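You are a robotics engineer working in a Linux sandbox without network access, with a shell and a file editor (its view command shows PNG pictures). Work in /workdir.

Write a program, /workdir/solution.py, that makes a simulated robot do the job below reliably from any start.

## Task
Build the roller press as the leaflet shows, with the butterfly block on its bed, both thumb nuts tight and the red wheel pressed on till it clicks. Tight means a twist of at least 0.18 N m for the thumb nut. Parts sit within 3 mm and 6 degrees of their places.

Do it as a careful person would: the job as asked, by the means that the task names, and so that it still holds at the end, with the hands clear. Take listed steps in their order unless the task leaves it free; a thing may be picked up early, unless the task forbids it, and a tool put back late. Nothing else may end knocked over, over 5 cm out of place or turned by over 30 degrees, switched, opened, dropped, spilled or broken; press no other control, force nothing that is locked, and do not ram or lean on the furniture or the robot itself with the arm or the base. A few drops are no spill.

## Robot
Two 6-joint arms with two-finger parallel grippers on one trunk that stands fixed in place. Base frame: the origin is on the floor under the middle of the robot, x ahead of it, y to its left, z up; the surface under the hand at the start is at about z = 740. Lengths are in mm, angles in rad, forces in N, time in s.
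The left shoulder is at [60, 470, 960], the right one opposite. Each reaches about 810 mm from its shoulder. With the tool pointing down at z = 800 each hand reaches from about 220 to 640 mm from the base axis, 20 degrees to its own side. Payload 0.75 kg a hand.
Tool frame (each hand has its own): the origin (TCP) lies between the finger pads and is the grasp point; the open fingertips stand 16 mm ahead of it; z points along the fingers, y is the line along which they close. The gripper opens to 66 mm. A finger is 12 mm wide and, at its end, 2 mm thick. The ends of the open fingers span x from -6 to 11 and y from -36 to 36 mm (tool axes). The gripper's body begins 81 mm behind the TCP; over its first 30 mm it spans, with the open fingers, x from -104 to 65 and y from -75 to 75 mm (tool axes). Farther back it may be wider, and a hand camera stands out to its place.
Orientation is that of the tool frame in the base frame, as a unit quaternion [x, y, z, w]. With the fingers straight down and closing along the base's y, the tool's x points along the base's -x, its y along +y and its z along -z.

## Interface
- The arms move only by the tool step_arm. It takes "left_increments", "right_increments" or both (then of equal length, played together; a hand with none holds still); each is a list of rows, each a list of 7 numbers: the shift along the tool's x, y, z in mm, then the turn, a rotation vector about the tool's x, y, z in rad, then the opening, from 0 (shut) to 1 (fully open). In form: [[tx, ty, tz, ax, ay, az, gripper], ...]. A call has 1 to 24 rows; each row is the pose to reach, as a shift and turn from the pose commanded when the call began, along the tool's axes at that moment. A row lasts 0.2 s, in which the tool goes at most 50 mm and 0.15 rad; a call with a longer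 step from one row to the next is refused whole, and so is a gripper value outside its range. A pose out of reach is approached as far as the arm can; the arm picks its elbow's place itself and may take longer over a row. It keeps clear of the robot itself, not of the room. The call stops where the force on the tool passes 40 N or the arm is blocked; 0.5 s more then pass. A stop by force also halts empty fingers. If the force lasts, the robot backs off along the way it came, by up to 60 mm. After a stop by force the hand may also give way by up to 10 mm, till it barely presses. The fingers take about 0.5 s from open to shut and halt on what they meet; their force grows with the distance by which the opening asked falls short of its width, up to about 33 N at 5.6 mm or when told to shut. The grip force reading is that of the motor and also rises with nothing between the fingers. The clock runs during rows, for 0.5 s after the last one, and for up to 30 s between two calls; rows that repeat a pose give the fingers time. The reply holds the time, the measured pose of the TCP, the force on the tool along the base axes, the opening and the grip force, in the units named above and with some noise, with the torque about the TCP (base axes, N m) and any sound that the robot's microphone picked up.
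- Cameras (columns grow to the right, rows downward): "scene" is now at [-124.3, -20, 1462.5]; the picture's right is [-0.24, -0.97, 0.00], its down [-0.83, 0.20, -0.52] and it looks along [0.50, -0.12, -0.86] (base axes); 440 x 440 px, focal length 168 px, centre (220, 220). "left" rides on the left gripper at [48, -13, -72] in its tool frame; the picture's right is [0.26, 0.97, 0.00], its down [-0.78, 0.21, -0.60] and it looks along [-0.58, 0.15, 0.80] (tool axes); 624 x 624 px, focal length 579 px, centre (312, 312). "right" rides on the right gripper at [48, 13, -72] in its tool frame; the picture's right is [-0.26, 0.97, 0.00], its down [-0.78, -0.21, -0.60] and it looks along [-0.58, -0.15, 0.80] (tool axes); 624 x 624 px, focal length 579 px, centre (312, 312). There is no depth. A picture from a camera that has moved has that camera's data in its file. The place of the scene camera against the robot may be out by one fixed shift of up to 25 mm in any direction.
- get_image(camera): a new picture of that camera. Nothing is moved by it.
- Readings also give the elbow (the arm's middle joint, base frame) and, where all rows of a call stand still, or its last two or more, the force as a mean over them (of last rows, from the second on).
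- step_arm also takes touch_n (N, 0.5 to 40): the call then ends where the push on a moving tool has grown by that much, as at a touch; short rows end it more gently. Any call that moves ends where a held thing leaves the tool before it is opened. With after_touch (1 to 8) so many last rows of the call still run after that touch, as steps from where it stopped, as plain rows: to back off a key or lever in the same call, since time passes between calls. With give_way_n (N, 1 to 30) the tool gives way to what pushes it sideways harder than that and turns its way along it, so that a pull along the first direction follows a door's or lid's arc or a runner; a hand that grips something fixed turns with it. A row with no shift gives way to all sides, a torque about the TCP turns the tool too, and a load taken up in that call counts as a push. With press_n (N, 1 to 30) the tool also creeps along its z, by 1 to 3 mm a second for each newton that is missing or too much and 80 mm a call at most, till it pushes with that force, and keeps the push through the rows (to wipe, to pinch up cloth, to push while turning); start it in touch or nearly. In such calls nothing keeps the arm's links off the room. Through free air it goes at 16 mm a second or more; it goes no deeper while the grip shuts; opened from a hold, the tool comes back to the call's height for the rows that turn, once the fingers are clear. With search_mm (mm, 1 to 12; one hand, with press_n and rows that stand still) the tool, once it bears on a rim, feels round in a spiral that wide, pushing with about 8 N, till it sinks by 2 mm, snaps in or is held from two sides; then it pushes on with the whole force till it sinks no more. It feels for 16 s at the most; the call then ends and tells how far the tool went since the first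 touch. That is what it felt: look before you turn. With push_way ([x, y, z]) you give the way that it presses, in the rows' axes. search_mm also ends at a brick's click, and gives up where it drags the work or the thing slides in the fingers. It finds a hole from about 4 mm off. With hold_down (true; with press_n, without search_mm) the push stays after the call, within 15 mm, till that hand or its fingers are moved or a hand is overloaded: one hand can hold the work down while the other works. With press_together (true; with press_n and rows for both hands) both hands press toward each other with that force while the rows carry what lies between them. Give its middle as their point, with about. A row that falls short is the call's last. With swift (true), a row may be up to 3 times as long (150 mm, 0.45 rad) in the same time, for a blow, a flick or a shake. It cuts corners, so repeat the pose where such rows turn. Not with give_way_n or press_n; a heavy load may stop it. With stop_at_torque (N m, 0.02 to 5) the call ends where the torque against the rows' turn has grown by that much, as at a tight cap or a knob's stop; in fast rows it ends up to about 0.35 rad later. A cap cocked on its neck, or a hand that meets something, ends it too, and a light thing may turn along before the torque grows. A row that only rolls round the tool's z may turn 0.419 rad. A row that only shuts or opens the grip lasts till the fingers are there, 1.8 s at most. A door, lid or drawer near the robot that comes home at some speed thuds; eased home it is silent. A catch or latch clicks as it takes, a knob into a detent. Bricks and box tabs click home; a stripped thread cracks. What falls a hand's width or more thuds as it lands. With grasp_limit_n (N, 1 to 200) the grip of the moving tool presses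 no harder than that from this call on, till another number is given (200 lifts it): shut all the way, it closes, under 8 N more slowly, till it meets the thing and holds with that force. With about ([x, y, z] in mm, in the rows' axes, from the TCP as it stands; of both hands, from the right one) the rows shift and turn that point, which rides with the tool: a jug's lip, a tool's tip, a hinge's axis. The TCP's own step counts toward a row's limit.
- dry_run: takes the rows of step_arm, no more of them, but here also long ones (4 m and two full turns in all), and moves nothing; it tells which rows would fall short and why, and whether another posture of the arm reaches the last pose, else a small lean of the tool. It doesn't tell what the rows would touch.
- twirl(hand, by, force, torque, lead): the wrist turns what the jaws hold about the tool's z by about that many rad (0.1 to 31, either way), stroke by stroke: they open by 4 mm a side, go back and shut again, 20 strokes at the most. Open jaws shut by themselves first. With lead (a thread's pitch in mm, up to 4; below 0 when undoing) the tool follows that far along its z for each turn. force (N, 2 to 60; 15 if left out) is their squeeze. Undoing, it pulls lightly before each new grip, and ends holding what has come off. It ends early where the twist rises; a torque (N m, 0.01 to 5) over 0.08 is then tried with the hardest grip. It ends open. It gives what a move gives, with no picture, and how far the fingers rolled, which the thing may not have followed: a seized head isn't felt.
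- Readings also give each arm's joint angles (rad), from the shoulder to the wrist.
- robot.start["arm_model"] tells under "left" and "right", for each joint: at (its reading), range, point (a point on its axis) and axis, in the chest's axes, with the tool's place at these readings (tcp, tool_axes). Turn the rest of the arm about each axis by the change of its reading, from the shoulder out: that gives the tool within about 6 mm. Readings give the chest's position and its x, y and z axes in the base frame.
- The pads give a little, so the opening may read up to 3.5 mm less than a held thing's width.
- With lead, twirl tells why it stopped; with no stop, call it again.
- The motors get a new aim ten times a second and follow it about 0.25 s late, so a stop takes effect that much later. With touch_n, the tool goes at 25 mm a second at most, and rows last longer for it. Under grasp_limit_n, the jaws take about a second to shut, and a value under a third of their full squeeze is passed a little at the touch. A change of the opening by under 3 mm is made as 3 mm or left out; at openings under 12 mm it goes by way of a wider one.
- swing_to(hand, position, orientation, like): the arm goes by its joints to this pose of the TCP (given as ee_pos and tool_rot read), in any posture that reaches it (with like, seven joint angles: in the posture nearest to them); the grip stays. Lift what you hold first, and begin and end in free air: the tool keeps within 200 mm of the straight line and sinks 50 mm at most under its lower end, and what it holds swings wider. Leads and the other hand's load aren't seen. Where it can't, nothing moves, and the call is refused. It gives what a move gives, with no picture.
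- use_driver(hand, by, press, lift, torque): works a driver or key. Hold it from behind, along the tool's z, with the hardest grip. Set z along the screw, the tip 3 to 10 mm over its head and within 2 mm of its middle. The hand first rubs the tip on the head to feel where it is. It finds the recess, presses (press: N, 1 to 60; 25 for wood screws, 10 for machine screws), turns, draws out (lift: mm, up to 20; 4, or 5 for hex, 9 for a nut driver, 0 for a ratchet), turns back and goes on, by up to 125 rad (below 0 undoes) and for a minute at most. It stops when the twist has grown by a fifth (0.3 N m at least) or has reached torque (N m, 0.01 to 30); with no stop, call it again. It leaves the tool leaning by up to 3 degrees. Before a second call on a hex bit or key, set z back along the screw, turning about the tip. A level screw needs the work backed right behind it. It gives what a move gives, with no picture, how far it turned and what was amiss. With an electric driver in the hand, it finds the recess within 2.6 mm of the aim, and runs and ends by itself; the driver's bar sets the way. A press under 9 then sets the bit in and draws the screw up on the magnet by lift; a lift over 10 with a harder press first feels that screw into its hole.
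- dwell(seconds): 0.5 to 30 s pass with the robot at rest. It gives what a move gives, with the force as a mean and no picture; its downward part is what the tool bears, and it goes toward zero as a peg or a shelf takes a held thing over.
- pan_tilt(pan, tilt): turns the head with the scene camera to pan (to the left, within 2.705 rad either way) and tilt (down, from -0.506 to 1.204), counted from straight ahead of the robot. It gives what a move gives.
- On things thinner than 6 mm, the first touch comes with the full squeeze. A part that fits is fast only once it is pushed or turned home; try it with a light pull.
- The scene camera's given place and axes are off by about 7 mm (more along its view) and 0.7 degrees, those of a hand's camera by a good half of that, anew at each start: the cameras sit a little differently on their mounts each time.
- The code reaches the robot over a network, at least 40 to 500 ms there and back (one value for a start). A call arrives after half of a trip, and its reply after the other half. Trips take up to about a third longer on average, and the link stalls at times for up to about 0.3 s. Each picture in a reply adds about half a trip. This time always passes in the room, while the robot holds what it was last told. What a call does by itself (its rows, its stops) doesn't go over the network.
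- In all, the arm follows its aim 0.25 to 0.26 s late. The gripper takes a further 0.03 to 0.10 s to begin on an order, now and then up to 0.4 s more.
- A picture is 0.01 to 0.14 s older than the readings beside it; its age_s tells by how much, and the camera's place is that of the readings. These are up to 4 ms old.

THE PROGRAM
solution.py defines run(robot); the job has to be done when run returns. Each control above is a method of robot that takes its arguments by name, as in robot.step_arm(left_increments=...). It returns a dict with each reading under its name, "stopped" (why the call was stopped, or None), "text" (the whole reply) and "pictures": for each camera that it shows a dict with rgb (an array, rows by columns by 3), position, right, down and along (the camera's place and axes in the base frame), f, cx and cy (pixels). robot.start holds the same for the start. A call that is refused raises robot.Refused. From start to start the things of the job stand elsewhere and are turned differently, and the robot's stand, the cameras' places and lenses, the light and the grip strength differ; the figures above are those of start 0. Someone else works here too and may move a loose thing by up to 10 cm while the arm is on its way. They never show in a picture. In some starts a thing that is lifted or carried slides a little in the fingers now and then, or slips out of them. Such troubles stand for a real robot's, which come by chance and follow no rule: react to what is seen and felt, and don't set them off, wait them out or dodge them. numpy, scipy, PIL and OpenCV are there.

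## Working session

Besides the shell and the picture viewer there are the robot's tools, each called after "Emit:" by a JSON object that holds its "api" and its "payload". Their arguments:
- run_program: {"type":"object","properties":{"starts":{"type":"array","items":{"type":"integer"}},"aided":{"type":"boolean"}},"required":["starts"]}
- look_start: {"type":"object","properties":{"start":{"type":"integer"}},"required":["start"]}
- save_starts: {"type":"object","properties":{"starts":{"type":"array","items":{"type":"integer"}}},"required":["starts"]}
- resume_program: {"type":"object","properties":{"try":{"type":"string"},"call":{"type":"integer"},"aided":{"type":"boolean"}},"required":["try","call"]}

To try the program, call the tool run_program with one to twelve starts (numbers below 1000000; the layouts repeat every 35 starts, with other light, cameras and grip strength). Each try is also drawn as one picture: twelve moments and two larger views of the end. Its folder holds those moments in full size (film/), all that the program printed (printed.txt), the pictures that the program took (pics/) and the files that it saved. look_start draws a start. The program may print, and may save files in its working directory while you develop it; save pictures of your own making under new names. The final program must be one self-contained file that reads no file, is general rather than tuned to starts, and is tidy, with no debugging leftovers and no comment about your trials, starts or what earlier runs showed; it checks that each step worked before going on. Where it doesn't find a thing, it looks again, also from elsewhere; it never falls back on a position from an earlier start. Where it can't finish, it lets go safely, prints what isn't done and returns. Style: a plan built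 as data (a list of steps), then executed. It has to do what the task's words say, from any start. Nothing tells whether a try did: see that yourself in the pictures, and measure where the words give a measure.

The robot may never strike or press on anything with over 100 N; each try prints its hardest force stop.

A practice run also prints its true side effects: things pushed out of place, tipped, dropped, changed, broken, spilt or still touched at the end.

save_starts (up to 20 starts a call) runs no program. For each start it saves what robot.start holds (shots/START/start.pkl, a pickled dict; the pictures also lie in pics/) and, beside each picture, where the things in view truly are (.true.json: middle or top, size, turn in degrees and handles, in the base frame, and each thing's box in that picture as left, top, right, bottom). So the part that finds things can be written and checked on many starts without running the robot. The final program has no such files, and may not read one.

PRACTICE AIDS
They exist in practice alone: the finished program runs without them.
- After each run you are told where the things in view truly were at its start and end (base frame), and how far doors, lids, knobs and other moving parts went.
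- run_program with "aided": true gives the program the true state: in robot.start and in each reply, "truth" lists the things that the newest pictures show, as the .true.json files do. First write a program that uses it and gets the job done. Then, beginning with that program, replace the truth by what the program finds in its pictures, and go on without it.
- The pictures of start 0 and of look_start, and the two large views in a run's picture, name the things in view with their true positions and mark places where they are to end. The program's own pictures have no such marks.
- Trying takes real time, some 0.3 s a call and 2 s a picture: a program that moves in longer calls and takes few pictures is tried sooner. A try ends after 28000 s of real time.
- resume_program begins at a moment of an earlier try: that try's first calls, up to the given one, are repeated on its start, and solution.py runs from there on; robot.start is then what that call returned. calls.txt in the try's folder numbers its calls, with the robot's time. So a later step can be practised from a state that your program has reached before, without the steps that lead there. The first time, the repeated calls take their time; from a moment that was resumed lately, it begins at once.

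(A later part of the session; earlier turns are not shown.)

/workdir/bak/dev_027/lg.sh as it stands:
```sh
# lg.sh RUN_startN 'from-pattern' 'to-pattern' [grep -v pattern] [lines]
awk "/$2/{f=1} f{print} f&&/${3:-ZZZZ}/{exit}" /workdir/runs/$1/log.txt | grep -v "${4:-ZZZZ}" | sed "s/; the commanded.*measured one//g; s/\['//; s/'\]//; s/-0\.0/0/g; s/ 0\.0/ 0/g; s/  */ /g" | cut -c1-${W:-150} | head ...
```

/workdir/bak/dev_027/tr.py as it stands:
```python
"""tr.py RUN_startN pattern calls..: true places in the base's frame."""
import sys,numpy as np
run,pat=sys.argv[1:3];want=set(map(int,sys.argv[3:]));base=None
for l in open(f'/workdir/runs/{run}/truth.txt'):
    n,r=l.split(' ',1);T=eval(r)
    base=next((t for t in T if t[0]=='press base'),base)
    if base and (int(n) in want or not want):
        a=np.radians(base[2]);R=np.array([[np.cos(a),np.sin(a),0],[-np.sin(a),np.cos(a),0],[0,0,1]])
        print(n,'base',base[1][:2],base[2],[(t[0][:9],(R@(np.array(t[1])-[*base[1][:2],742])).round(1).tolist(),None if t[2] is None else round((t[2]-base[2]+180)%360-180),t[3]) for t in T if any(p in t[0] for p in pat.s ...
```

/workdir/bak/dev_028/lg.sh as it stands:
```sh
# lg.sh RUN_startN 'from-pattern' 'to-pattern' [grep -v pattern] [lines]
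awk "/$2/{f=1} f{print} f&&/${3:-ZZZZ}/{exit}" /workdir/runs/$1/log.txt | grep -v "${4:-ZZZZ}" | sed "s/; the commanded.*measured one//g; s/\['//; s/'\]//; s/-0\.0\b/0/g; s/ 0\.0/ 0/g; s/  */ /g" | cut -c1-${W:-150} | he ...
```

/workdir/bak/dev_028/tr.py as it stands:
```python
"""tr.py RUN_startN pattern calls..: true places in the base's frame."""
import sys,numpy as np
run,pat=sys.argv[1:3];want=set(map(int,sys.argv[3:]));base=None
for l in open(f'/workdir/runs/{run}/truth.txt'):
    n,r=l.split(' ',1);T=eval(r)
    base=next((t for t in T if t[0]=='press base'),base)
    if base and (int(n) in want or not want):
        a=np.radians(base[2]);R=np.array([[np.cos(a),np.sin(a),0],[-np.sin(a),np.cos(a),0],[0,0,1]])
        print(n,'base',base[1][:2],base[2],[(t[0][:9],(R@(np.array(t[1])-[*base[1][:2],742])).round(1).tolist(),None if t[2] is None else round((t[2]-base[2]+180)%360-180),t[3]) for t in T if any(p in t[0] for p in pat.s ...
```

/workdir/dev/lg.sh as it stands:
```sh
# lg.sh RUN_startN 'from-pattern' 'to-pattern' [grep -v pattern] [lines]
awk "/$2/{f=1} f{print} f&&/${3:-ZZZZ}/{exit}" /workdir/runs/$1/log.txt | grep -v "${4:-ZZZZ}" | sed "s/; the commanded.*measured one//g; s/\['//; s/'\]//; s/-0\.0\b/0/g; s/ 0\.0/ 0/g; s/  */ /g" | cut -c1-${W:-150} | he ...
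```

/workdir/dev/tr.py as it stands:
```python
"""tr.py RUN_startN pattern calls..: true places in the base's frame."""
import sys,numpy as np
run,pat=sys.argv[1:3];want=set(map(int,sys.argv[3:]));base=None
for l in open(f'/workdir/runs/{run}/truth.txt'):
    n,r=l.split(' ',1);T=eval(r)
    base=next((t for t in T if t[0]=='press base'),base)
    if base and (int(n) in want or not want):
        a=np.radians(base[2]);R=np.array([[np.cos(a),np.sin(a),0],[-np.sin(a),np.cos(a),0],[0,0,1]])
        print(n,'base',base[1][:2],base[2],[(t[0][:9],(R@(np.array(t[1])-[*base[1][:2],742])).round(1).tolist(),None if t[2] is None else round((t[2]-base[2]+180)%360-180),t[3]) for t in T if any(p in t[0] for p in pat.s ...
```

```bash
cd /workdir/dev; W=150 sh lg.sh 028_start8 'STEP 9' 'STEP 7' 'CHECK' 400 | sed 's/base e/b e/' | tail -22 | cut -c1-125; python3 tr.py 028_start8 'top,press bed' | awk '$1>745 && $1<795' | cut -c1-200;  python3 tr.py 028_start30 'press bed,drive,wheel' | awk '$1>1085' | cut -c1-200 | awk 'NR%4==0'
```

```text
[755 1170] see l top r e85 p99 s66 u8 485.5 289.7 761.1 0 0.8 94.2
[758 1175] took 29.1 -0.9 0.4 -0.9 -0.1 0 -0.2
[760 1176] see l top r e85 p98 s68 u0 486.6 290.3 783.9 -15.2 0.6 94.2
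[767 1199] see l top r e76 p96 s68 u0 off 0.6 0.6 39.6 -0.1 0.1 0.3
[771 1207] see r b e83 p86 s52 u3 | top r e65 p81 s82 u11 off -0.3 0.4 38.3 -0.1 -0.1 0.1
[772 1207] see l b e89 p70 s6 u4 | top r e78 p96 s68 u1 off -0.3 0.8 38.5 -0.1 0 0.2
[772 1207] attend eyes 2 q -1.0 0.9 0.9 0 1.0 2.3
[773 1209] bring 33 off -0.8 -0.7 33.8 0 -0.1 0.2 F 7.3 -12.3 -2.0 w 29.1
[774 1209] see r b e84 p88 s52 u1 | top r e65 p87 s81 u10 off -0.9 -0.5 34.0 0 -0.2 0
[775 1209] see l b e92 p70 s5 u1 | top r e77 p96 s68 u1 off -0.8 -0.4 34.0 0.1 -0.1 0.1
[776 1212] adv off 3.3 0.9 19.0 -0.2 -0.6 -0.1 F -4.4 6.0 1.0 w 29.1
[777 1212] see r b e83 p88 s54 u1 | top r e83 p84 s58 u1 off 3.4 1.0 18.8 -0.2 -1.6 -0.3
[778 1212] see l b e96 p70 s3 u1 | top r e77 p96 s68 u10 off 3.3 0.8 18.7 -0.3 -1.1 -0.2
[778 1212] ENTERED top roller 0 0 0
[779 1214] bring -0.5 off 0.3 0.1 1.0 0.1 0.1 0.1 F 0 -0.5 2.0 w 29.1
[780 1214] see r b e85 p88 s50 u0 | top r e69 p71 s37 u3 off 1.0 0.3 1.0 0.1 -1.1 0.2
[781 1214] see l b e98 p100 s3 u3 | top r e68 p94 s59 u9 off -0.3 0.2 0.5 0.2 -0.3 -0.2
[781 1214] release off -0.3 0.2 0.5 0.2 -0.3 -0.2 F 0 -0.5 2.0 w 29.1
[786 1222] see r b e84 p89 s54 u0 | top r e77 p81 s62 u5 off 1.0 0.2 1.0 0.3 -1.4 0.2
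[787 1222] see l b e75 p74 s14 u7 | top r e81 p94 s57 u9 off 0.6 0.2 0.8 0.2 -0.7 -0.1
[787 1222] DONE top roller off 0.6 0.2 0.8 0.2 -0.7 -0.1
[787 1222] STEP 7 bed
748 base [413.0, -83.0] 162.0 [('press bed', [-0.4, -11.7, 69.0], 0, 0)]
749 base [413.0, -83.0] 162.0 [('press bed', [-0.4, -11.7, 69.0], 0, 0)]
755 base [413.0, -83.0] 162.0 [('press bed', [-0.4, -11.7, 69.0], 0, 0)]
760 base [413.0, -83.0] 162.0 [('press bed', [-0.4, -11.7, 69.0], 0, 0)]
767 base [413.0, -83.0] 162.0 [('top rolle', [0.6, 1.3, 124.0], 87, 91), ('press bed', [-0.4, -11.7, 69.0], 0, 0)]
771 base [413.0, -83.0] 162.0 [('top rolle', [-0.3, 1.0, 124.0], 87, 91), ('press bed', [-0.4, -11.7, 69.0], 0, 0)]
772 base [413.0, -83.0] 162.0 [('top rolle', [-0.3, 1.0, 124.0], 87, 91), ('press bed', [-0.4, -11.7, 69.0], 0, 0)]
774 base [413.0, -83.0] 162.0 [('top rolle', [-1.0, -0.3, 119.0], 87, 91), ('press bed', [-0.4, -11.7, 69.0], 0, 0)]
775 base [413.0, -83.0] 162.0 [('top rolle', [-1.0, -0.3, 119.0], 87, 91), ('press bed', [-0.4, -11.7, 69.0], 0, 0)]
777 base [413.0, -83.0] 162.0 [('top rolle', [3.8, 1.2, 104.0], 85, 91), ('press bed', [-0.4, -11.7, 69.0], 0, 0)]
778 base [413.0, -83.0] 162.0 [('top rolle', [3.8, 1.2, 104.0], 85, 91), ('press bed', [-0.4, -11.7, 69.0], 0, 0)]
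780 base [413.0, -83.0] 162.0 [('top rolle', [1.0, 0.3, 86.0], 90, 90), ('press bed', [-0.4, -11.7, 69.0], 0, 0)]
781 base [413.0, -83.0] 162.0 [('top rolle', [0.6, 1.3, 86.0], 90, 90), ('press bed', [-0.4, -11.7, 69.0], 0, 0)]
786 base [413.0, -83.0] 162.0 [('top rolle', [1.0, 0.3, 86.0], 90, 90), ('press bed', [-1.0, -13.0, 69.0], 0, 0)]
787 base [413.0, -83.0] 162.0 [('top rolle', [1.0, 0.3, 86.0], 90, 90), ('press bed', [-1.0, -13.0, 69.0], 0, 0)]
793 base [413.0, -83.0] 162.0 [('top rolle', [1.0, 0.3, 86.0], 90, 90), ('press bed', [-1.0, -13.0, 69.0], 0, 0)]
794 base [413.0, -83.0] 162.0 [('top rolle', [1.0, 0.3, 86.0], 90, 90), ('press bed', [-1.0, -13.0, 69.0], 0, 0)]
1101 base [346.0, -133.0] 19.0 [('drive rol', [19.9, -0.5, 48.0], -87, 90), ('press bed', [0.0, 0.0, 69.0], 0, 0)]
1112 base [346.0, -133.0] 19.0 [('drive rol', [19.9, -0.5, 48.0], -87, 90), ('press bed', [0.0, 0.0, 69.0], 0, 0), ('hand whee', [115.7, -1.8, 46.0], 90, 90)]
1118 base [346.0, -133.0] 19.0 [('drive rol', [19.0, -0.2, 48.0], -88, 90), ('press bed', [0.0, 0.0, 69.0], 0, 0), ('hand whee', [97.1, -0.6, 48.0], 89, 90)]
1135 base [346.0, -133.0] 19.0 [('drive rol', [19.0, -0.2, 48.0], -88, 90), ('press bed', [0.0, 0.0, 69.0], 0, 0), ('hand whee', [97.1, -0.6, 47.0], 89, 90)]
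1158 base [346.0, -133.0] 19.0 [('drive rol', [19.0, -0.2, 48.0], -88, 90), ('press bed', [0.0, 0.0, 69.0], 0, 0), ('hand whee', [96.1, -0.3, 47.0], 89, 90)]
1171 base [346.0, -133.0] 19.0 [('drive rol', [19.0, -0.2, 48.0], -64, 90), ('press bed', [0.0, 0.0, 69.0], 0, 0), ('hand whee', [97.4, 0.3, 49.0], 89, 90)]
1189 base [346.0, -133.0] 19.0 [('drive rol', [19.0, -0.2, 48.0], -87, 90), ('press bed', [0.0, 0.0, 69.0], 0, 0), ('hand whee', [97.4, 0.3, 47.0], 91, 90)]
1202 base [346.0, -133.0] 19.0 [('drive rol', [18.6, -1.1, 48.0], 5, 90), ('press bed', [0.0, 0.0, 69.0], 0, 0), ('hand whee', [96.8, -1.6, 49.0], 91, 90)]
```

```bash
cd /workdir/dev && wc -l *.py && cat geo.py belief.py arm.py
```

```text
   222 arm.py
    58 belief.py
    99 body.py
    14 build.py
    55 dims.py
    38 dv.py
     6 ed.py
    20 fakeworld.py
    16 feas.py
    62 flow.py
    22 gather.py
    93 geo.py
   136 hands.py
   395 job.py
    22 kin.py
   106 layout.py
    20 main.py
     9 mk.py
     7 off.py
   179 parts.py
    30 parts0.py
     8 plan_view.py
   238 reach.py
    56 rep.py
    22 rp.py
   151 scout.py
    13 sh.py
   118 shape.py
    14 sheet.py
   245 sight.py
    21 small.py
    27 sum.py
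    38 tdet.py
     9 tr.py
    14 truth.py
   128 vis0.py
   329 world.py
    65 x_dev.py
    15 x_joint.py
    25 x_noise.py
    21 x_rep.py
    54 x_spy.py
    43 x_survey.py
    13 x_try.py
  3276 total
import functools
import itertools

import cv2
import numpy as np
from scipy.ndimage import uniform_filter
from scipy.spatial import ConvexHull
from scipy.spatial.transform import Rotation


def rot(axis, degrees):
    return Rotation.from_euler(axis, degrees, degrees=True).as_matrix()


def pose(p=(0, 0, 0), R=np.eye(3)):
    T = np.eye(4)
    T[:3, :3], T[:3, 3] = R, p
    return T


def inv(T):
    return np.linalg.inv(T)


def apply(T, points):
    return np.asarray(points, float) @ T[:3, :3].T + T[:3, 3]


def twist(v):
    return pose(v[:3], Rotation.from_rotvec(v[3:]).as_matrix())


def untwist(T):
    return np.r_[T[:3, 3], Rotation.from_matrix(T[:3, :3]).as_rotvec()]


def adjoint(T):
    """Carries a small twist from the frame T into the frame that T is given in."""
    A = np.zeros((6, 6))
    A[:3, :3] = A[3:, 3:] = T[:3, :3]
    A[:3, 3:] = np.cross(T[:3, 3], T[:3, :3].T).T
    return A


def hinge(axis, angle, at=(0, 0, 0)):
    """Poses turned about a coordinate axis; the angle may be an array."""
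    T = np.zeros(np.shape(angle) + (4, 4)) + pose(at)
    i, j = (axis + 1) % 3, (axis + 2) % 3
    T[..., i, i] = T[..., j, j] = np.cos(angle)
    T[..., j, i] = np.sin(angle)
    T[..., i, j] = -np.sin(angle)
    return T


def shifted(T, by):
    return pose(by) @ T


def between(A, B, share):
    step = untwist(inv(A) @ B)
    return A @ twist(step * share)


def unit(v):
    return np.asarray(v, float) / np.linalg.norm(v, axis=-1, keepdims=True)


def box(x0, x1, y0, y1, z0, z1):
    return np.array([(x, y, z) for x in (x0, x1) for y in (y0, y1) for z in (z0, z1)], float)


def prism(outline, axis, lo, hi):
    return np.vstack([np.insert(np.array(outline, float), axis, v, axis=1) for v in (lo, hi)])


def circle(r, a=0, b=0, n=24):
    t = np.arange(n) * 2 * np.pi / n
    return np.c_[a + r * np.cos(t), b + r * np.sin(t)]


def rounded(a, b, r):
    t = np.radians(np.arange(0, 91, 15))
    corner = np.c_[a - r + r * np.cos(t), b - r + r * np.sin(t)]
    return np.vstack([corner * s for s in ((1, 1), (-1, 1), (-1, -1), (1, -1))])


def mirrored(pieces, axis):
    flip = np.where(np.arange(3) == axis, -1, 1)
    return list(pieces) + [p * flip for p in pieces]


def yaw_of(T):
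    return np.degrees(np.arctan2(T[1, 0], T[0, 0]))
from geo import *


class Belief:
    """The joint covariance of everything that the pictures help to measure (a Kalman filter)."""

    def __init__(self):
        self.cov = np.zeros((0, 0))
        self.unknowns = []

    def add(self, value, sigma):
        unknown = Unknown(value, slice(len(self.cov), len(self.cov) + len(sigma)))
        self.cov = np.pad(self.cov, (0, len(sigma)))
        self.unknowns.append(unknown)
        self.loosen(unknown, sigma)
        return unknown

    def loosen(self, unknown, sigma, keep=1.0):
        """Adds doubt; of the doubt so far, and its ties to the rest, the share keep remains."""
        self.cov[unknown.at] *= keep
        self.cov[:, unknown.at] *= keep
        sigma = np.asarray(sigma, float)
        self.cov[unknown.at, unknown.at] += np.diag(sigma ** 2) if sigma.ndim == 1 else sigma

    def rebase(self, unknown, J):
        """The unknown's error becomes J times the errors so far."""
        self.cov[unknown.at] = J @ self.cov
        self.cov[:, unknown.at] = self.cov @ J.T

    def measure(self, J, pull, information, floor, only=None):
        """Takes in a fit of J's quantities, never trusted beyond floor, for all unknowns or only one."""
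        PJ = self.cov @ J.T
        gain = PJ @ inv(np.eye(len(J)) + information @ (J @ PJ + floor))
        free = np.zeros(len(self.cov), bool)
        free[slice(None) if only is None else only.at] = True
        self.cov -= gain @ information @ PJ.T * (free | free[:, None])
        self.cov = (self.cov + self.cov.T) / 2
        step = gain @ pull * free
        for unknown in self.unknowns:
            unknown.correct(step[unknown.at])

    def impose(self, J, error, sigma):
        """Takes in that J's quantities are off by error, give or take sigma."""
        self.measure(J, error / sigma ** 2, np.diag(sigma ** -2), 0)


class Unknown:
    """A pose or a list of numbers, with its rows in the covariance."""

    def __init__(self, value, at):
        self.value, self.at = value, at

    def correct(self, step):
        self.value = self.value @ twist(step) if self.value.ndim == 2 else self.value + step


def spread(mm, degrees):
    return np.r_[np.broadcast_to(mm, 3), np.radians(np.broadcast_to(degrees, 3))]
from belief import *

LINKS = ((2, (0, 0, 0)), (1, (0, 0, 0)), (1, (59.54, 0, 300)), (2, (0, 0, 300)), (1, (0, 0, 0)), (2, (0, 0, 199.8)))
LOWEST = np.array([-2.95, -1.75, 0.1, -2.95, 0.2, -2.95])
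HIGHEST = np.array([2.95, 1.2, 3.0, 2.95, 2.15, 2.95])
STIFFNESS = np.array([68, 240, 210, 70, 35, 8])
NIMBLE = np.array([0.15, 0, 0.05, 1, 1, 0])
OPEN = 66.0
DOWN = np.diag([-1.0, 1.0, -1.0])
PAD = pose((4.2, 0, 10))


def chain(q):
    """The frames of the six joints, seen from the shoulder; the last is the tool's."""
    frames = [np.eye(4)]
    for (axis, at), angle in zip(LINKS, np.moveaxis(q, -1, 0)):
        frames.append(frames[-1] @ hinge(axis, angle, at))
    return frames[1:]


def unchain(T):
    """The joints for tool poses seen from the shoulder; nan where they are out of reach."""
    (side, _, upper), lower, hand = LINKS[2][1], LINKS[3][1][2], LINKS[5][1][2]
    x, y, z = np.moveaxis(T[..., :3, 3] - hand * T[..., :3, 2], -1, 0)
    span, crank = np.hypot(side, upper), np.arctan2(side, upper)
    cosine = (x * x + y * y + z * z - span ** 2 - lower ** 2) / (2 * span * lower)
    bend = np.arccos(np.where(abs(cosine) < 0.995, cosine, np.nan))
    waist = np.arctan2(y, x)
    rise = np.arctan2(np.hypot(x, y), z) - np.arctan2(lower * np.sin(bend), span + lower * np.cos(bend))
    M = hinge(1, -rise - bend) @ hinge(2, -waist) @ T
    return np.stack([waist, rise - crank, bend + crank, np.arctan2(M[..., 1, 2], M[..., 0, 2]),
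                     np.arccos(np.clip(M[..., 2, 2], -1, 1)), np.arctan2(M[..., 2, 1], -M[..., 2, 0])], axis=-1)


def weight_torque(q):
    """About how hard the arm's weight turns each joint, in N m."""
    f = np.stack(chain(q), axis=-3)
    at, axes = f[..., :3, 3], f[..., np.arange(6), :3, [axis for axis, _ in LINKS]]
    axes = np.moveaxis(axes, 0, -2)
    elbow, wrist, hand = at[..., 2:3, :], at[..., 3:4, :], at[..., 5:, :] - 120 * f[..., 5:, :3, 2]
    joint = np.arange(6)[:, None]
    lever = 0.8 * (elbow / 2 - at) * (joint < 2) + 0.8 * ((elbow + wrist) / 2 - at) * (joint < 3) + 0.9 * (hand - at)
    return 0.00981 * (lever[..., 0] * axes[..., 1] - lever[..., 1] * axes[..., 0])


def frame_of(picture):
    axes = np.c_[picture["right"], picture["down"], picture["along"]]
    return pose(picture["position"], Rotation.from_matrix(axes).as_matrix())


class Arm:
    """One arm: its readings, what the pictures have taught about it, and its motors' aim."""

    def __init__(self, name, belief, start):
        self.name, self.belief = name, belief
        self.signs = np.where(np.array([1, 0, 0, 1, 0, 1]) & (name == "left"), -1, 1)
        self.shoulder = pose(np.round(np.add(start["chest position"], start["arm_model"][name]["point"][1])))
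        self.mount = belief.add(self.shoulder, spread(2, 0.3))
        self.offsets = belief.add(np.zeros(6), np.radians([1.6] * 6))
        self.sag = belief.add(np.zeros(6), [0, 0.001, 0.002, 0.004, 0.004, 0])
        self.slack = belief.add(np.eye(4), self.SLACK)
        self.q = None
        self.read(start)
        lens = inv(self.shoulder @ chain(self.q)[-1]) @ frame_of(start["pictures"][name])
        self.lens = belief.add(lens, spread(4, 0.45))
        self.aim, self.way = self.q.copy(), np.zeros(6)
        self.trim, self.trim_cov = np.zeros((6, 2)), np.tile(np.diag([0.004, 0.002]) ** 2, (6, 1, 1))
        self.opening, self.adrift = OPEN, True

    SLACK = spread(0.35, 0.08)

    def read(self, reply):
        """Joint angles from all that a reply tells: the places are finer than the angles."""
        q = np.delete(reply[self.name + "_joint angles"], 2) * self.signs
        f = [self.shoulder @ frame for frame in chain(q)]
        J = self._screws(f)
        rows = [np.eye(6) / 0.0006]
        errors = [np.zeros(6)]
        for key, link, moving in (("_ee_pos", 5, 6), ("_elbow", 2, 2)):
            rows.append((adjoint(pose(-f[link][:3, 3])) @ J)[:3] * (np.arange(6) < moving) / 0.12)
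            errors.append((reply[self.name + key] - f[link][:3, 3]) / 0.12)
        q = q + np.linalg.lstsq(np.vstack(rows), np.hstack(errors), rcond=None)[0]
        if self.q is not None:
            keep = np.exp(-0.05 - np.linalg.norm(q - self.q) / 0.6)
            self.belief.loosen(self.slack, self.SLACK * np.sqrt(1 - keep ** 2), keep)
            self.slack.value = twist(untwist(self.slack.value) * keep)
        self.q = q
        self.width = reply[self.name + "_gripper_width"]
        self.force = np.array(reply[self.name + "_ft_force"])
        self.twist = reply[self.name + "_torque"] @ f[5][:3, 2]

    @staticmethod
    def _screws(frames):
        return np.array([adjoint(frame)[:, 3 + axis] for frame, (axis, _) in zip(frames, LINKS)]).T

    def frames(self, q):
        """Where the joints truly are at these readings."""
        true = q + self.offsets.value + self.sag.value * weight_torque(q)
        return [self.mount.value @ frame for frame in chain(true)]

    def tool(self, q=None):
        return self.frames(self.q if q is None else q)[-1] @ self.slack.value

    def camera(self, q=None):
        return self.tool(q) @ self.lens.value

    def joints(self, T, rough=False):
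        """The readings at which the tool truly has these poses; nan where it cannot."""
        q = unchain(inv(self.mount.value) @ T @ inv(self.slack.value)) - self.offsets.value
        if not rough:
            q = q - self.sag.value * weight_torque(q - self.sag.value * weight_torque(q))
        return np.where(((q > LOWEST) & (q < HIGHEST)).all(-1, keepdims=True), q, np.nan)

    def pose(self):
        return self.tool()

    def doubt(self, q=None):
        """How the tool moves with each unknown."""
        q = self.q if q is None else q
        J = np.zeros((6, len(self.belief.cov)))
        J[:, self.mount.at] = adjoint(self.mount.value)
        J[:, self.offsets.at] = self._screws(self.frames(q))
        J[:, self.sag.at] = J[:, self.offsets.at] * weight_torque(q)
        J[:, self.slack.at] = adjoint(self.tool(q))
        return J

    def camera_doubt(self, q):
        J = self.doubt(q)
        J[:, self.lens.at] = adjoint(self.camera(q))
        return J

    def lead(self, q, way):
        """How far the aim must lie beyond the readings for each joint to creep this way."""
        load = weight_torque(q)[1]
        droop = np.array([0, 1 + 2.4 * load, 8, 0, 1.5, 0])
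        friction = np.array([3, 4.5 + 1.2 * abs(load), 7, 3, 5, 3])
        return (way * friction - droop) / 1000 + self.trim[:, 0] + way * self.trim[:, 1]

    def lag(self):
        """How far the joints are held back by something else than their friction."""
        slack = self.aim - self.q
        return slack - slack.clip(*np.sort([self.lead(self.q, way * np.ones(6)) for way in (-1, 1)], axis=0))

    def aims(self, path, load=0):
        """The aims that bring the readings along a path of joint angles, despite friction and a load."""
        last, aim, way, aims = self.q, self.aim, self.way, []
        for q in path:
            moves = abs(q - last) > 0.0002
            way = np.where(moves, np.sign(q - last), way)
            aim = np.where(moves, q + self.lead(q, way) + load, aim)
            last = np.where(moves, q, last)
            aims.append(aim)
        return aims, way

    def learn(self, before, goal):
        """Trims the leads by how the last move through free air came out."""
        asked, stuck = abs(goal - before) > 0.0002, abs(self.q - before) < 0.0002
        miss = self.aim - self.q - self.lead(self.q, self.way) + 0.0005 * self.way * stuck
        far = min(np.linalg.norm(goal - before) / 0.4, 1)
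        self.trim_cov += np.diag(np.array([0.0003, 0.0003]) ** 2 + far * np.array([0.002, 0.001]) ** 2)
        noise = np.where(np.arange(6) < 3, 0.0002, 0.002) + 0.001 * np.minimum(abs(goal - before) / 0.05, 1)
        for j in np.flatnonzero(asked & (abs(miss) < 0.03)):
            tie = self.trim_cov[j] @ (1, self.way[j])
            gain = tie / (tie @ (1, self.way[j]) + noise[j] ** 2)
            self.trim[j] += gain * miss[j]
            self.trim_cov[j] -= np.outer(gain, tie)

    def levers(self, q, point):
        """How a point of the tool moves with each joint."""
        return (adjoint(pose(-apply(self.tool(q), point))) @ self._screws(self.frames(q)))[:3]

    def pressing(self, q, force, rub=1):
        """The aim with which the pads, held back at these readings, press with a force, on top of a share of the friction."""
        give = force @ self.levers(q, PAD[:3, 3]) / 1000 / STIFFNESS
        return q + give + self.lead(q, rub * np.clip(give / 0.004, -1, 1))

    def at_ease(self):
        """The aim that pulls the joints neither way, so that they do not creep."""
        return self.q + self.lead(self.q, 0)

    def swerve(self, q, point, by, way):
        """The turns of the light joints that shift a point of the tool across a way."""
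        across = np.eye(3) - np.outer(way, way)
        return NIMBLE * np.linalg.lstsq(across @ self.levers(q, point) * NIMBLE, across @ by, rcond=1e-6)[0]

    def rows(self, aims, opening):
        start = inv(chain(self.aim)[-1])
        return [[*map(float, untwist(start @ chain(aim)[-1])), opening / OPEN] for aim in aims]


class Head:
    """The scene camera, which is left as it stands."""

    name, q = "scene", None

    def __init__(self, belief, start):
        self.belief = belief
        self.lens = belief.add(frame_of(start["pictures"]["scene"]), spread(15, 0.8))

    def camera(self, q=None):
        return self.lens.value

    def camera_doubt(self, q):
        J = np.zeros((6, len(self.belief.cov)))
        J[:, self.lens.at] = adjoint(self.lens.value)
        return J


def paced(path, speed):
    """Cuts a path of joint angles into rows that set off and arrive softly; speed is in mm a row."""
    path = np.array(path)
    fine = np.vstack([np.linspace(a, b, 12, endpoint=False) for a, b in zip(path, path[1:])] + [path[-1:]])
    T = chain(fine)[-1]
    shift = np.linalg.norm(np.diff(T[:, :3, 3], axis=0), axis=1)
    turn = Rotation.from_matrix(T[:-1, :3, :3].transpose(0, 2, 1) @ T[1:, :3, :3]).magnitude()
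    run = np.r_[0, np.cumsum(np.maximum(shift, turn * 290) + 1e-9)]
    steps, room = [], run[-1]
    while room > 0:
        steps.append(min(speed, 1.5 + 0.9 * (run[-1] - room), 8 + room / 2))
        room -= steps[-1]
    at = np.cumsum(steps[::-1]) * run[-1] / sum(steps)
    return np.array([np.interp(at, run, column) for column in fine.T]).T
```

```bash
cd /workdir/dev && cat body.py
```

```text
from arm import *


class Trouble(Exception):
    """Something did not go as planned; the step may be tried again."""


class Body:
    """Moves the arms and keeps their readings up to date."""

    def __init__(self, robot):
        self.robot, self.belief = robot, Belief()
        self.arms = [Arm(name, self.belief, robot.start) for name in ("left", "right")]
        self.left, self.right = self.arms
        self.reply, self.clicks = robot.start, 0

    def other(self, arm):
        return self.right if arm is self.left else self.left

    def note(self, reply):
        self.reply = reply
        self.clicks += "click" in reply["text"]
        for arm in self.arms:
            arm.read(reply)
        return reply

    def send(self, aims):
        """Sends rows of aims for one arm or both."""
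        for first in range(0, max(map(len, aims.values())), 24):
            batch = {arm: rows[first:first + 24] for arm, rows in aims.items()}
            rows = {arm.name + "_increments": arm.rows(batch[arm], arm.opening) for arm in batch}
            reply = self.note(self.robot.step_arm(**rows))
            stopped = reply["stopped"] or "out of reach" in reply["text"] and "the arm fell short of its pose"
            for arm in batch:
                arm.aim = arm.q if reply["stopped"] else arm.q + arm.lead(arm.q, arm.way) if stopped else batch[arm][-1]
                arm.adrift |= bool(stopped)
            if stopped:
                raise Trouble(stopped)

    def regain(self, arm):
        """Sets the aim anew, to where the arm is, after the robot has changed it by itself. For free air only."""
        aim = arm.at_ease()
        T = arm.shoulder @ chain(aim)[-1]
        self.note(self.robot.swing_to(hand=arm.name, position=T[:3, 3].tolist(),
                                      orientation=Rotation.from_matrix(T[:3, :3]).as_quat().tolist(),
                                      like=np.insert(aim * arm.signs, 2, 0).tolist()))
        arm.aim, arm.way, arm.adrift = aim, np.zeros(6), False

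    def follow(self, arm, path, speed=30.0, free=True, load=0):
        """Moves along a path of joint angles. A move through free air teaches about the friction."""
        if np.isnan(path).any():
            raise Trouble("a pose is out of reach")
        before = arm.q
        aims, arm.way = arm.aims(paced([arm.q, *path], speed), load)
        self.send({arm: aims})
        if free and not arm.adrift:
            arm.learn(before, path[-1])

    def line(self, arm, T, speed=12.0, free=True):
        """Moves the tool straight to a pose."""
        self.follow(arm, arm.joints(np.array([between(arm.tool(), T, k / 6) for k in range(1, 7)])), speed, free)

    def retreat(self, arm, by, free=True):
        """Shifts the tool, and leans it toward the shoulder as far as the arm's reach calls for."""
        T = arm.tool()
        axis = unit(np.cross((0, 0, 1), (arm.shoulder - T)[:3, 3])) @ T[:3, :3]
        goals = np.array([shifted(T @ twist(np.r_[0, 0, 0, axis * lean]), by) for lean in (0, 0.1, 0.2, 0.35)])
        self.line(arm, goals[np.isnan(arm.joints(goals)[:, 0]).argmin()], 7, free)

    def advance(self, arm, point, target, way):
        """Takes a point of the tool to a target ahead; the heavy joints keep to the way, the light ones steer."""
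        q = arm.joints(shifted(arm.tool(), way * ((target - apply(arm.tool(), point)) @ way)))
        if not np.isnan(q).any():
            q += arm.swerve(q, point, target - apply(arm.tool(q), point), way)
        self.follow(arm, [q], 4.0, free=False)

    def strive(self, aims):
        """Shifts the aims of one arm or both, in step."""
        count = max(len(paced([arm.aim, aim], 12)) for arm, aim in aims.items())
        self.send({arm: np.linspace(arm.aim, aim, count + 1)[1:] for arm, aim in aims.items()})

    def relax(self, *arms):
        self.strive({arm: arm.at_ease() for arm in arms})

    def roll(self, arm, angle):
        """Turns a hand about its own axis, by at most half a turn, till its last joint aims at an angle."""
        count = int(abs(angle - arm.aim[5]) / 0.35) + 1
        self.send({arm: np.linspace(arm.aim, [*arm.aim[:5], angle], count + 1)[1:]})

    def orbit(self, arm, angle, axis):
        """Turns a hand about an axis through its pads till its last joint aims at an angle; the light joints keep the pads in place."""
        count, point = int(abs(angle - arm.aim[5]) / 0.141) + 1, PAD[:3, 3]
        turns = np.linspace(0, angle - arm.aim[5], count + 1)[1:, None] * np.eye(6)[5]
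        drifts = apply(arm.tool(), point) - [apply(arm.tool(arm.q + turn), point) for turn in turns]
        self.send({arm: [arm.aim + turn + arm.swerve(arm.q + turn, point, drift, axis) for turn, drift in zip(turns, drifts)]})

    def grip(self, arm, opening):
        arm.opening = opening
        self.send({arm: [arm.aim]})
```

```bash
cd /workdir/dev && cat job.py | sed -n 1,215p
```

```text
from hands import *

import contextlib

PITCH = 1.25
STROKE = 2.8
SNUG, TIGHT = 0.1, 0.29


class Job(Hands):
    """Builds the press."""

    def __init__(self, robot):
        super().__init__(robot)
        self.steps, self.base, self.site, self.eyes = leaflet_steps(), None, None, []

    def site_base(self):
        """Brings the base to where both arms reach all over it."""
        for _ in range(3):
            self.recount()
            self.base = self.find(BASE)
            self.base.lay_flat()
            if self.site is None:
                self.site = choose_site(self.world, self.steps)
            if not unlike(BASE.shape, self.site, self.base.pose(), 22, 12):
                break
            self.drag_base()
        self.base.credit = 2

    def drag_base(self):
        base, site, lane = self.base, self.site, self.world.middle()[1] + 16
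        here = base.pose()
        turn = (yaw_of(site) - yaw_of(here) + 180) % 360 - 180
        marks = [(*here[:2, 3], 0), (here[0, 3], lane, 0), (site[0, 3] + 25, lane, turn), (*site[:2, 3], turn)]
        marks = np.array(marks if unlike(BASE.shape, site, here, 40, 25) else marks[::3])
        run = np.r_[0, np.cumsum(np.linalg.norm(np.diff(marks, axis=0) * (1, 1, 1.5), axis=1))]
        marks = np.array([np.interp(np.linspace(0, run[-1], int(run[-1] / 14) + 2), run, column) for column in marks.T]).T
        stops = np.array([pose((x, y, here[2, 3]), rot("z", yaw_of(here) + a)) for x, y, a in marks])
        berth = Berth(BASE, here, UP, 0, room_in(self.world, base), 6)
        tools, choices = stops[:, None] @ inv(here) @ berth.tools, []
        for arm in self.body.arms:
            q = arm.joints(tools)
            goes = np.cumprod((strain(q) < 5) & off_robot(tools) & (abs(np.diff(q, axis=0, prepend=q[:1])).max(2) < 0.6), axis=0)
            costs = berth.strains(arm) + [grasp.cost for grasp, _ in berth.options] + 20 * (1 - goes.mean(0))
            costs += [berth.tightness(k) if cost < np.inf else 0 for k, cost in enumerate(costs)]
            choices.append((costs.min(), arm, costs.argmin(), goes[:, costs.argmin()].sum()))
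        cost, arm, k, count = min(choices, key=lambda choice: choice[0])
        if cost == np.inf:
            raise Trouble("no way to grip the base")
        self.take(arm, base, berth, k)
        self.haul(arm, base, stops[1:count])
        self.release_base(arm)

    def release_base(self, arm):
        base = self.base
        self.release(arm, base.opening)
        base.unsettle((6, 6, 0), (0, 0, 6))
        base.lay_flat()
        for eye in (arm, self.body.other(arm)):
            self.face(eye, base.middle(), [(base.shape, base.pose())], slopes=(40, 50, 60), distances=(300, 360))
            self.watch(eye, base)

    def host(self, step):
        return self.base if step.host is None else step.host.thing

    def frame(self, step):
        """The base's pose, put right across a step's way by the part that guides it."""
        T = self.base.pose()
        guided = T if step.host is None else step.host.thing.pose() @ inv(step.host.place)
        way = guided[:3, :3] @ step.way
        return shifted(guided, way * (way @ ((T - guided) @ step.place)[:3, 3]))

    def target(self, step, out=0.0):
        """The pose of a step's part, so many mm before its place."""
        return self.frame(step) @ shifted(step.place, step.way * out)

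    def inward(self, step):
        return -self.frame(step)[:3, :3] @ step.way

    def aside(self, step):
        """How far, and to which side, a step's part is off its way."""
        at, way = (step.thing.pose() - self.target(step))[:3, 3], self.inward(step)
        return at - way * (at @ way)

    def offset(self, step):
        """How far a step's part is from its place: along its way and across it in mm, and in degrees."""
        T, goal = step.thing.pose(), self.target(step)
        return (goal - T)[:3, 3] @ self.inward(step), np.linalg.norm(self.aside(step)), turn_between(step.kind.shape, goal, T)

    def measure(self, step):
        """Looks at a step's part and its guide with the cameras that are turned on them; gives the part's fits."""
        before = self.base.pose()
        fits = [self.watch(eye, *dict.fromkeys([self.base, self.host(step)]), step.thing) for eye in self.eyes]
        if unlike(BASE.shape, before, self.base.pose(), 20, 15):
            raise Trouble("the base has moved")
        return fits

    def remeasure(self, step):
        """Measures anew after a touch, which may have shifted things."""
        thing = step.thing
        self.base.unsettle((1, 1, 0), (0, 0, 0.5))
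        if step.host is not None:
            step.host.thing.unsettle(1, 1.5)
        if thing.carrier in self.body.arms:
            thing.slide(0.7, 1.5)
            self.belief.loosen(thing.carrier.slack, spread(0.8, 0.2))
        else:
            thing.unsettle(1.2, 1.2)
        return self.measure(step)

    def bring(self, step, out, free=True, aside=(0, 0, 0)):
        thing = step.thing
        self.body.line(thing.carrier, shifted(self.target(step, out), aside) @ inv(thing.place.value), 4, free)

    def is_in(self, step):
        return step.thing in self.world.things and step.thing.carrier is self.base

    def fit(self, step):
        """Carries out a step of the leaflet, goes on with it, or sees that it is done."""
        if self.is_in(step) and self.behold(step):
            return
        if self.is_in(step):
            self.regrip(step)
        else:
            self.fetch(step)
            self.insert(step)
        step.thing.credit = 2
        getattr(self, step.ending)(step)
        self.remeasure(step)
        if not self.sits(step):
            raise Trouble(f"the {step.kind.name} does not sit right")

    def behold(self, step):
        """Looks afresh at a part that was left in the press; True if its step is done. One that has come off counts as loose again."""
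        thing = step.thing
        subjects, bearings = [(thing.shape, thing.pose()), (BASE.shape, self.base.pose())], np.arange(-65, 50, 20) + self.dice.uniform(0, 20)
        self.eyes = [arm for arm in self.body.arms if self.face(arm, thing.middle(), subjects, bearings=bearings)]
        qualities = [fit.quality for fit in self.remeasure(step) if fit and fit.share > 0.25]
        along, across, turn = self.offset(step)
        if max(qualities, default=1) < 0.3:
            self.world.forget(thing)
        elif across > 8 or turn > 12 or along > step.travel - step.bite + 1:
            thing.hand_to(None)
            thing.credit = 1
        return self.is_in(step) and self.sits(step) and not step.unfastened

    def sits(self, step):
        """Whether a part is in its place, as last measured. Each miss makes the next check a little more lenient."""
        along, across, turn = self.offset(step)
        right = max(abs(along), across, turn / max(1.8, 50 / step.kind.shape.radius)) < step.leeway
        step.leeway = min(step.leeway + 0.15 * (not right), 3)
        return right

    def fetch(self, step):
        """Brings a part to the start of its way in, by way of a spot on the table if one grip will not do."""
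        self.recount()
        if step.thing not in self.world.things:
            step.thing = None
            self.find(step.kind)
        for _ in range(4):
            place = place_berth(step, self.frame(step), room_in(self.world, step.thing))
            if np.min(place.costs(self.body.arms)) == np.inf:
                raise Trouble(f"no room to put the {step.kind.name} in")
            carry = self.plan_carry([step.thing] if step.thing else self.loose(step.kind), place)
            step.thing = carry.thing
            self.carry(carry)
            if carry.place.T is place.T:
                return
            self.set_down(carry)
        raise Trouble(f"the {step.kind.name} does not get any nearer")

    def plan_carry(self, things, place):
        """The next carry on the way to a place. Loose things that seem to offer no grip will be looked for anew."""
        held = things[0].carrier is not None
        carry = next_carry(self.world, things, place) or held and lay_down(self.world, things[0])
        if not carry:
            for thing in things * (not held):
                self.world.forget(thing)
            raise Trouble(f"no way to grip the {place.kind.name}")
        return carry

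    def grip_for(self, step, arms, also=()):
        """The arm, the berth and its option with which a part that is in the press is best gripped."""
        thing = step.thing
        berth = Berth(step.kind, thing.pose(), -self.inward(step), 0, room_in(self.world, thing, also=also), 7)
        carry = Carry(thing, berth, berth, arms)
        if carry.cost == np.inf:
            raise Trouble(f"no way to grip the {step.kind.name}")
        return carry.arm, thing, berth, carry.taking

    def regrip(self, step):
        """Takes hold again of a part that is on its guide, but not home."""
        self.take(*self.grip_for(step, self.body.arms))
        self.attend(step, self.offset(step)[0] + 3)

    def attend(self, step, out):
        """Turns both cameras on a part in the hand and its guide, for its way in from so many mm before its place."""
        arm = step.thing.carrier
        seen = self.observe(arm, step.thing, self.host(step), [self.target(step, out), self.target(step, step.short)])
        self.eyes = [self.body.other(arm)] * seen + [arm]
        self.measure(step)

    def tries(self, step, count):
        """Counts tries and gives for each how far to aim aside, which allows for the side to which the last one missed."""
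        allowance = np.zeros(3)
        for attempt in range(count):
            yield attempt, allowance + 0.5 * (attempt > 1) * np.cross(self.dice.normal(size=3), self.inward(step))
            allowance = np.clip(allowance - 0.4 * self.aside(step), -1.5, 1.5)

    def insert(self, step):
        """Lines a part up before its guide and tries it in, till it goes."""
        self.attend(step, step.travel + 4)
        for attempt, aside in self.tries(step, 12):
            if attempt:
                self.back_out(step, step.travel + 11)
```

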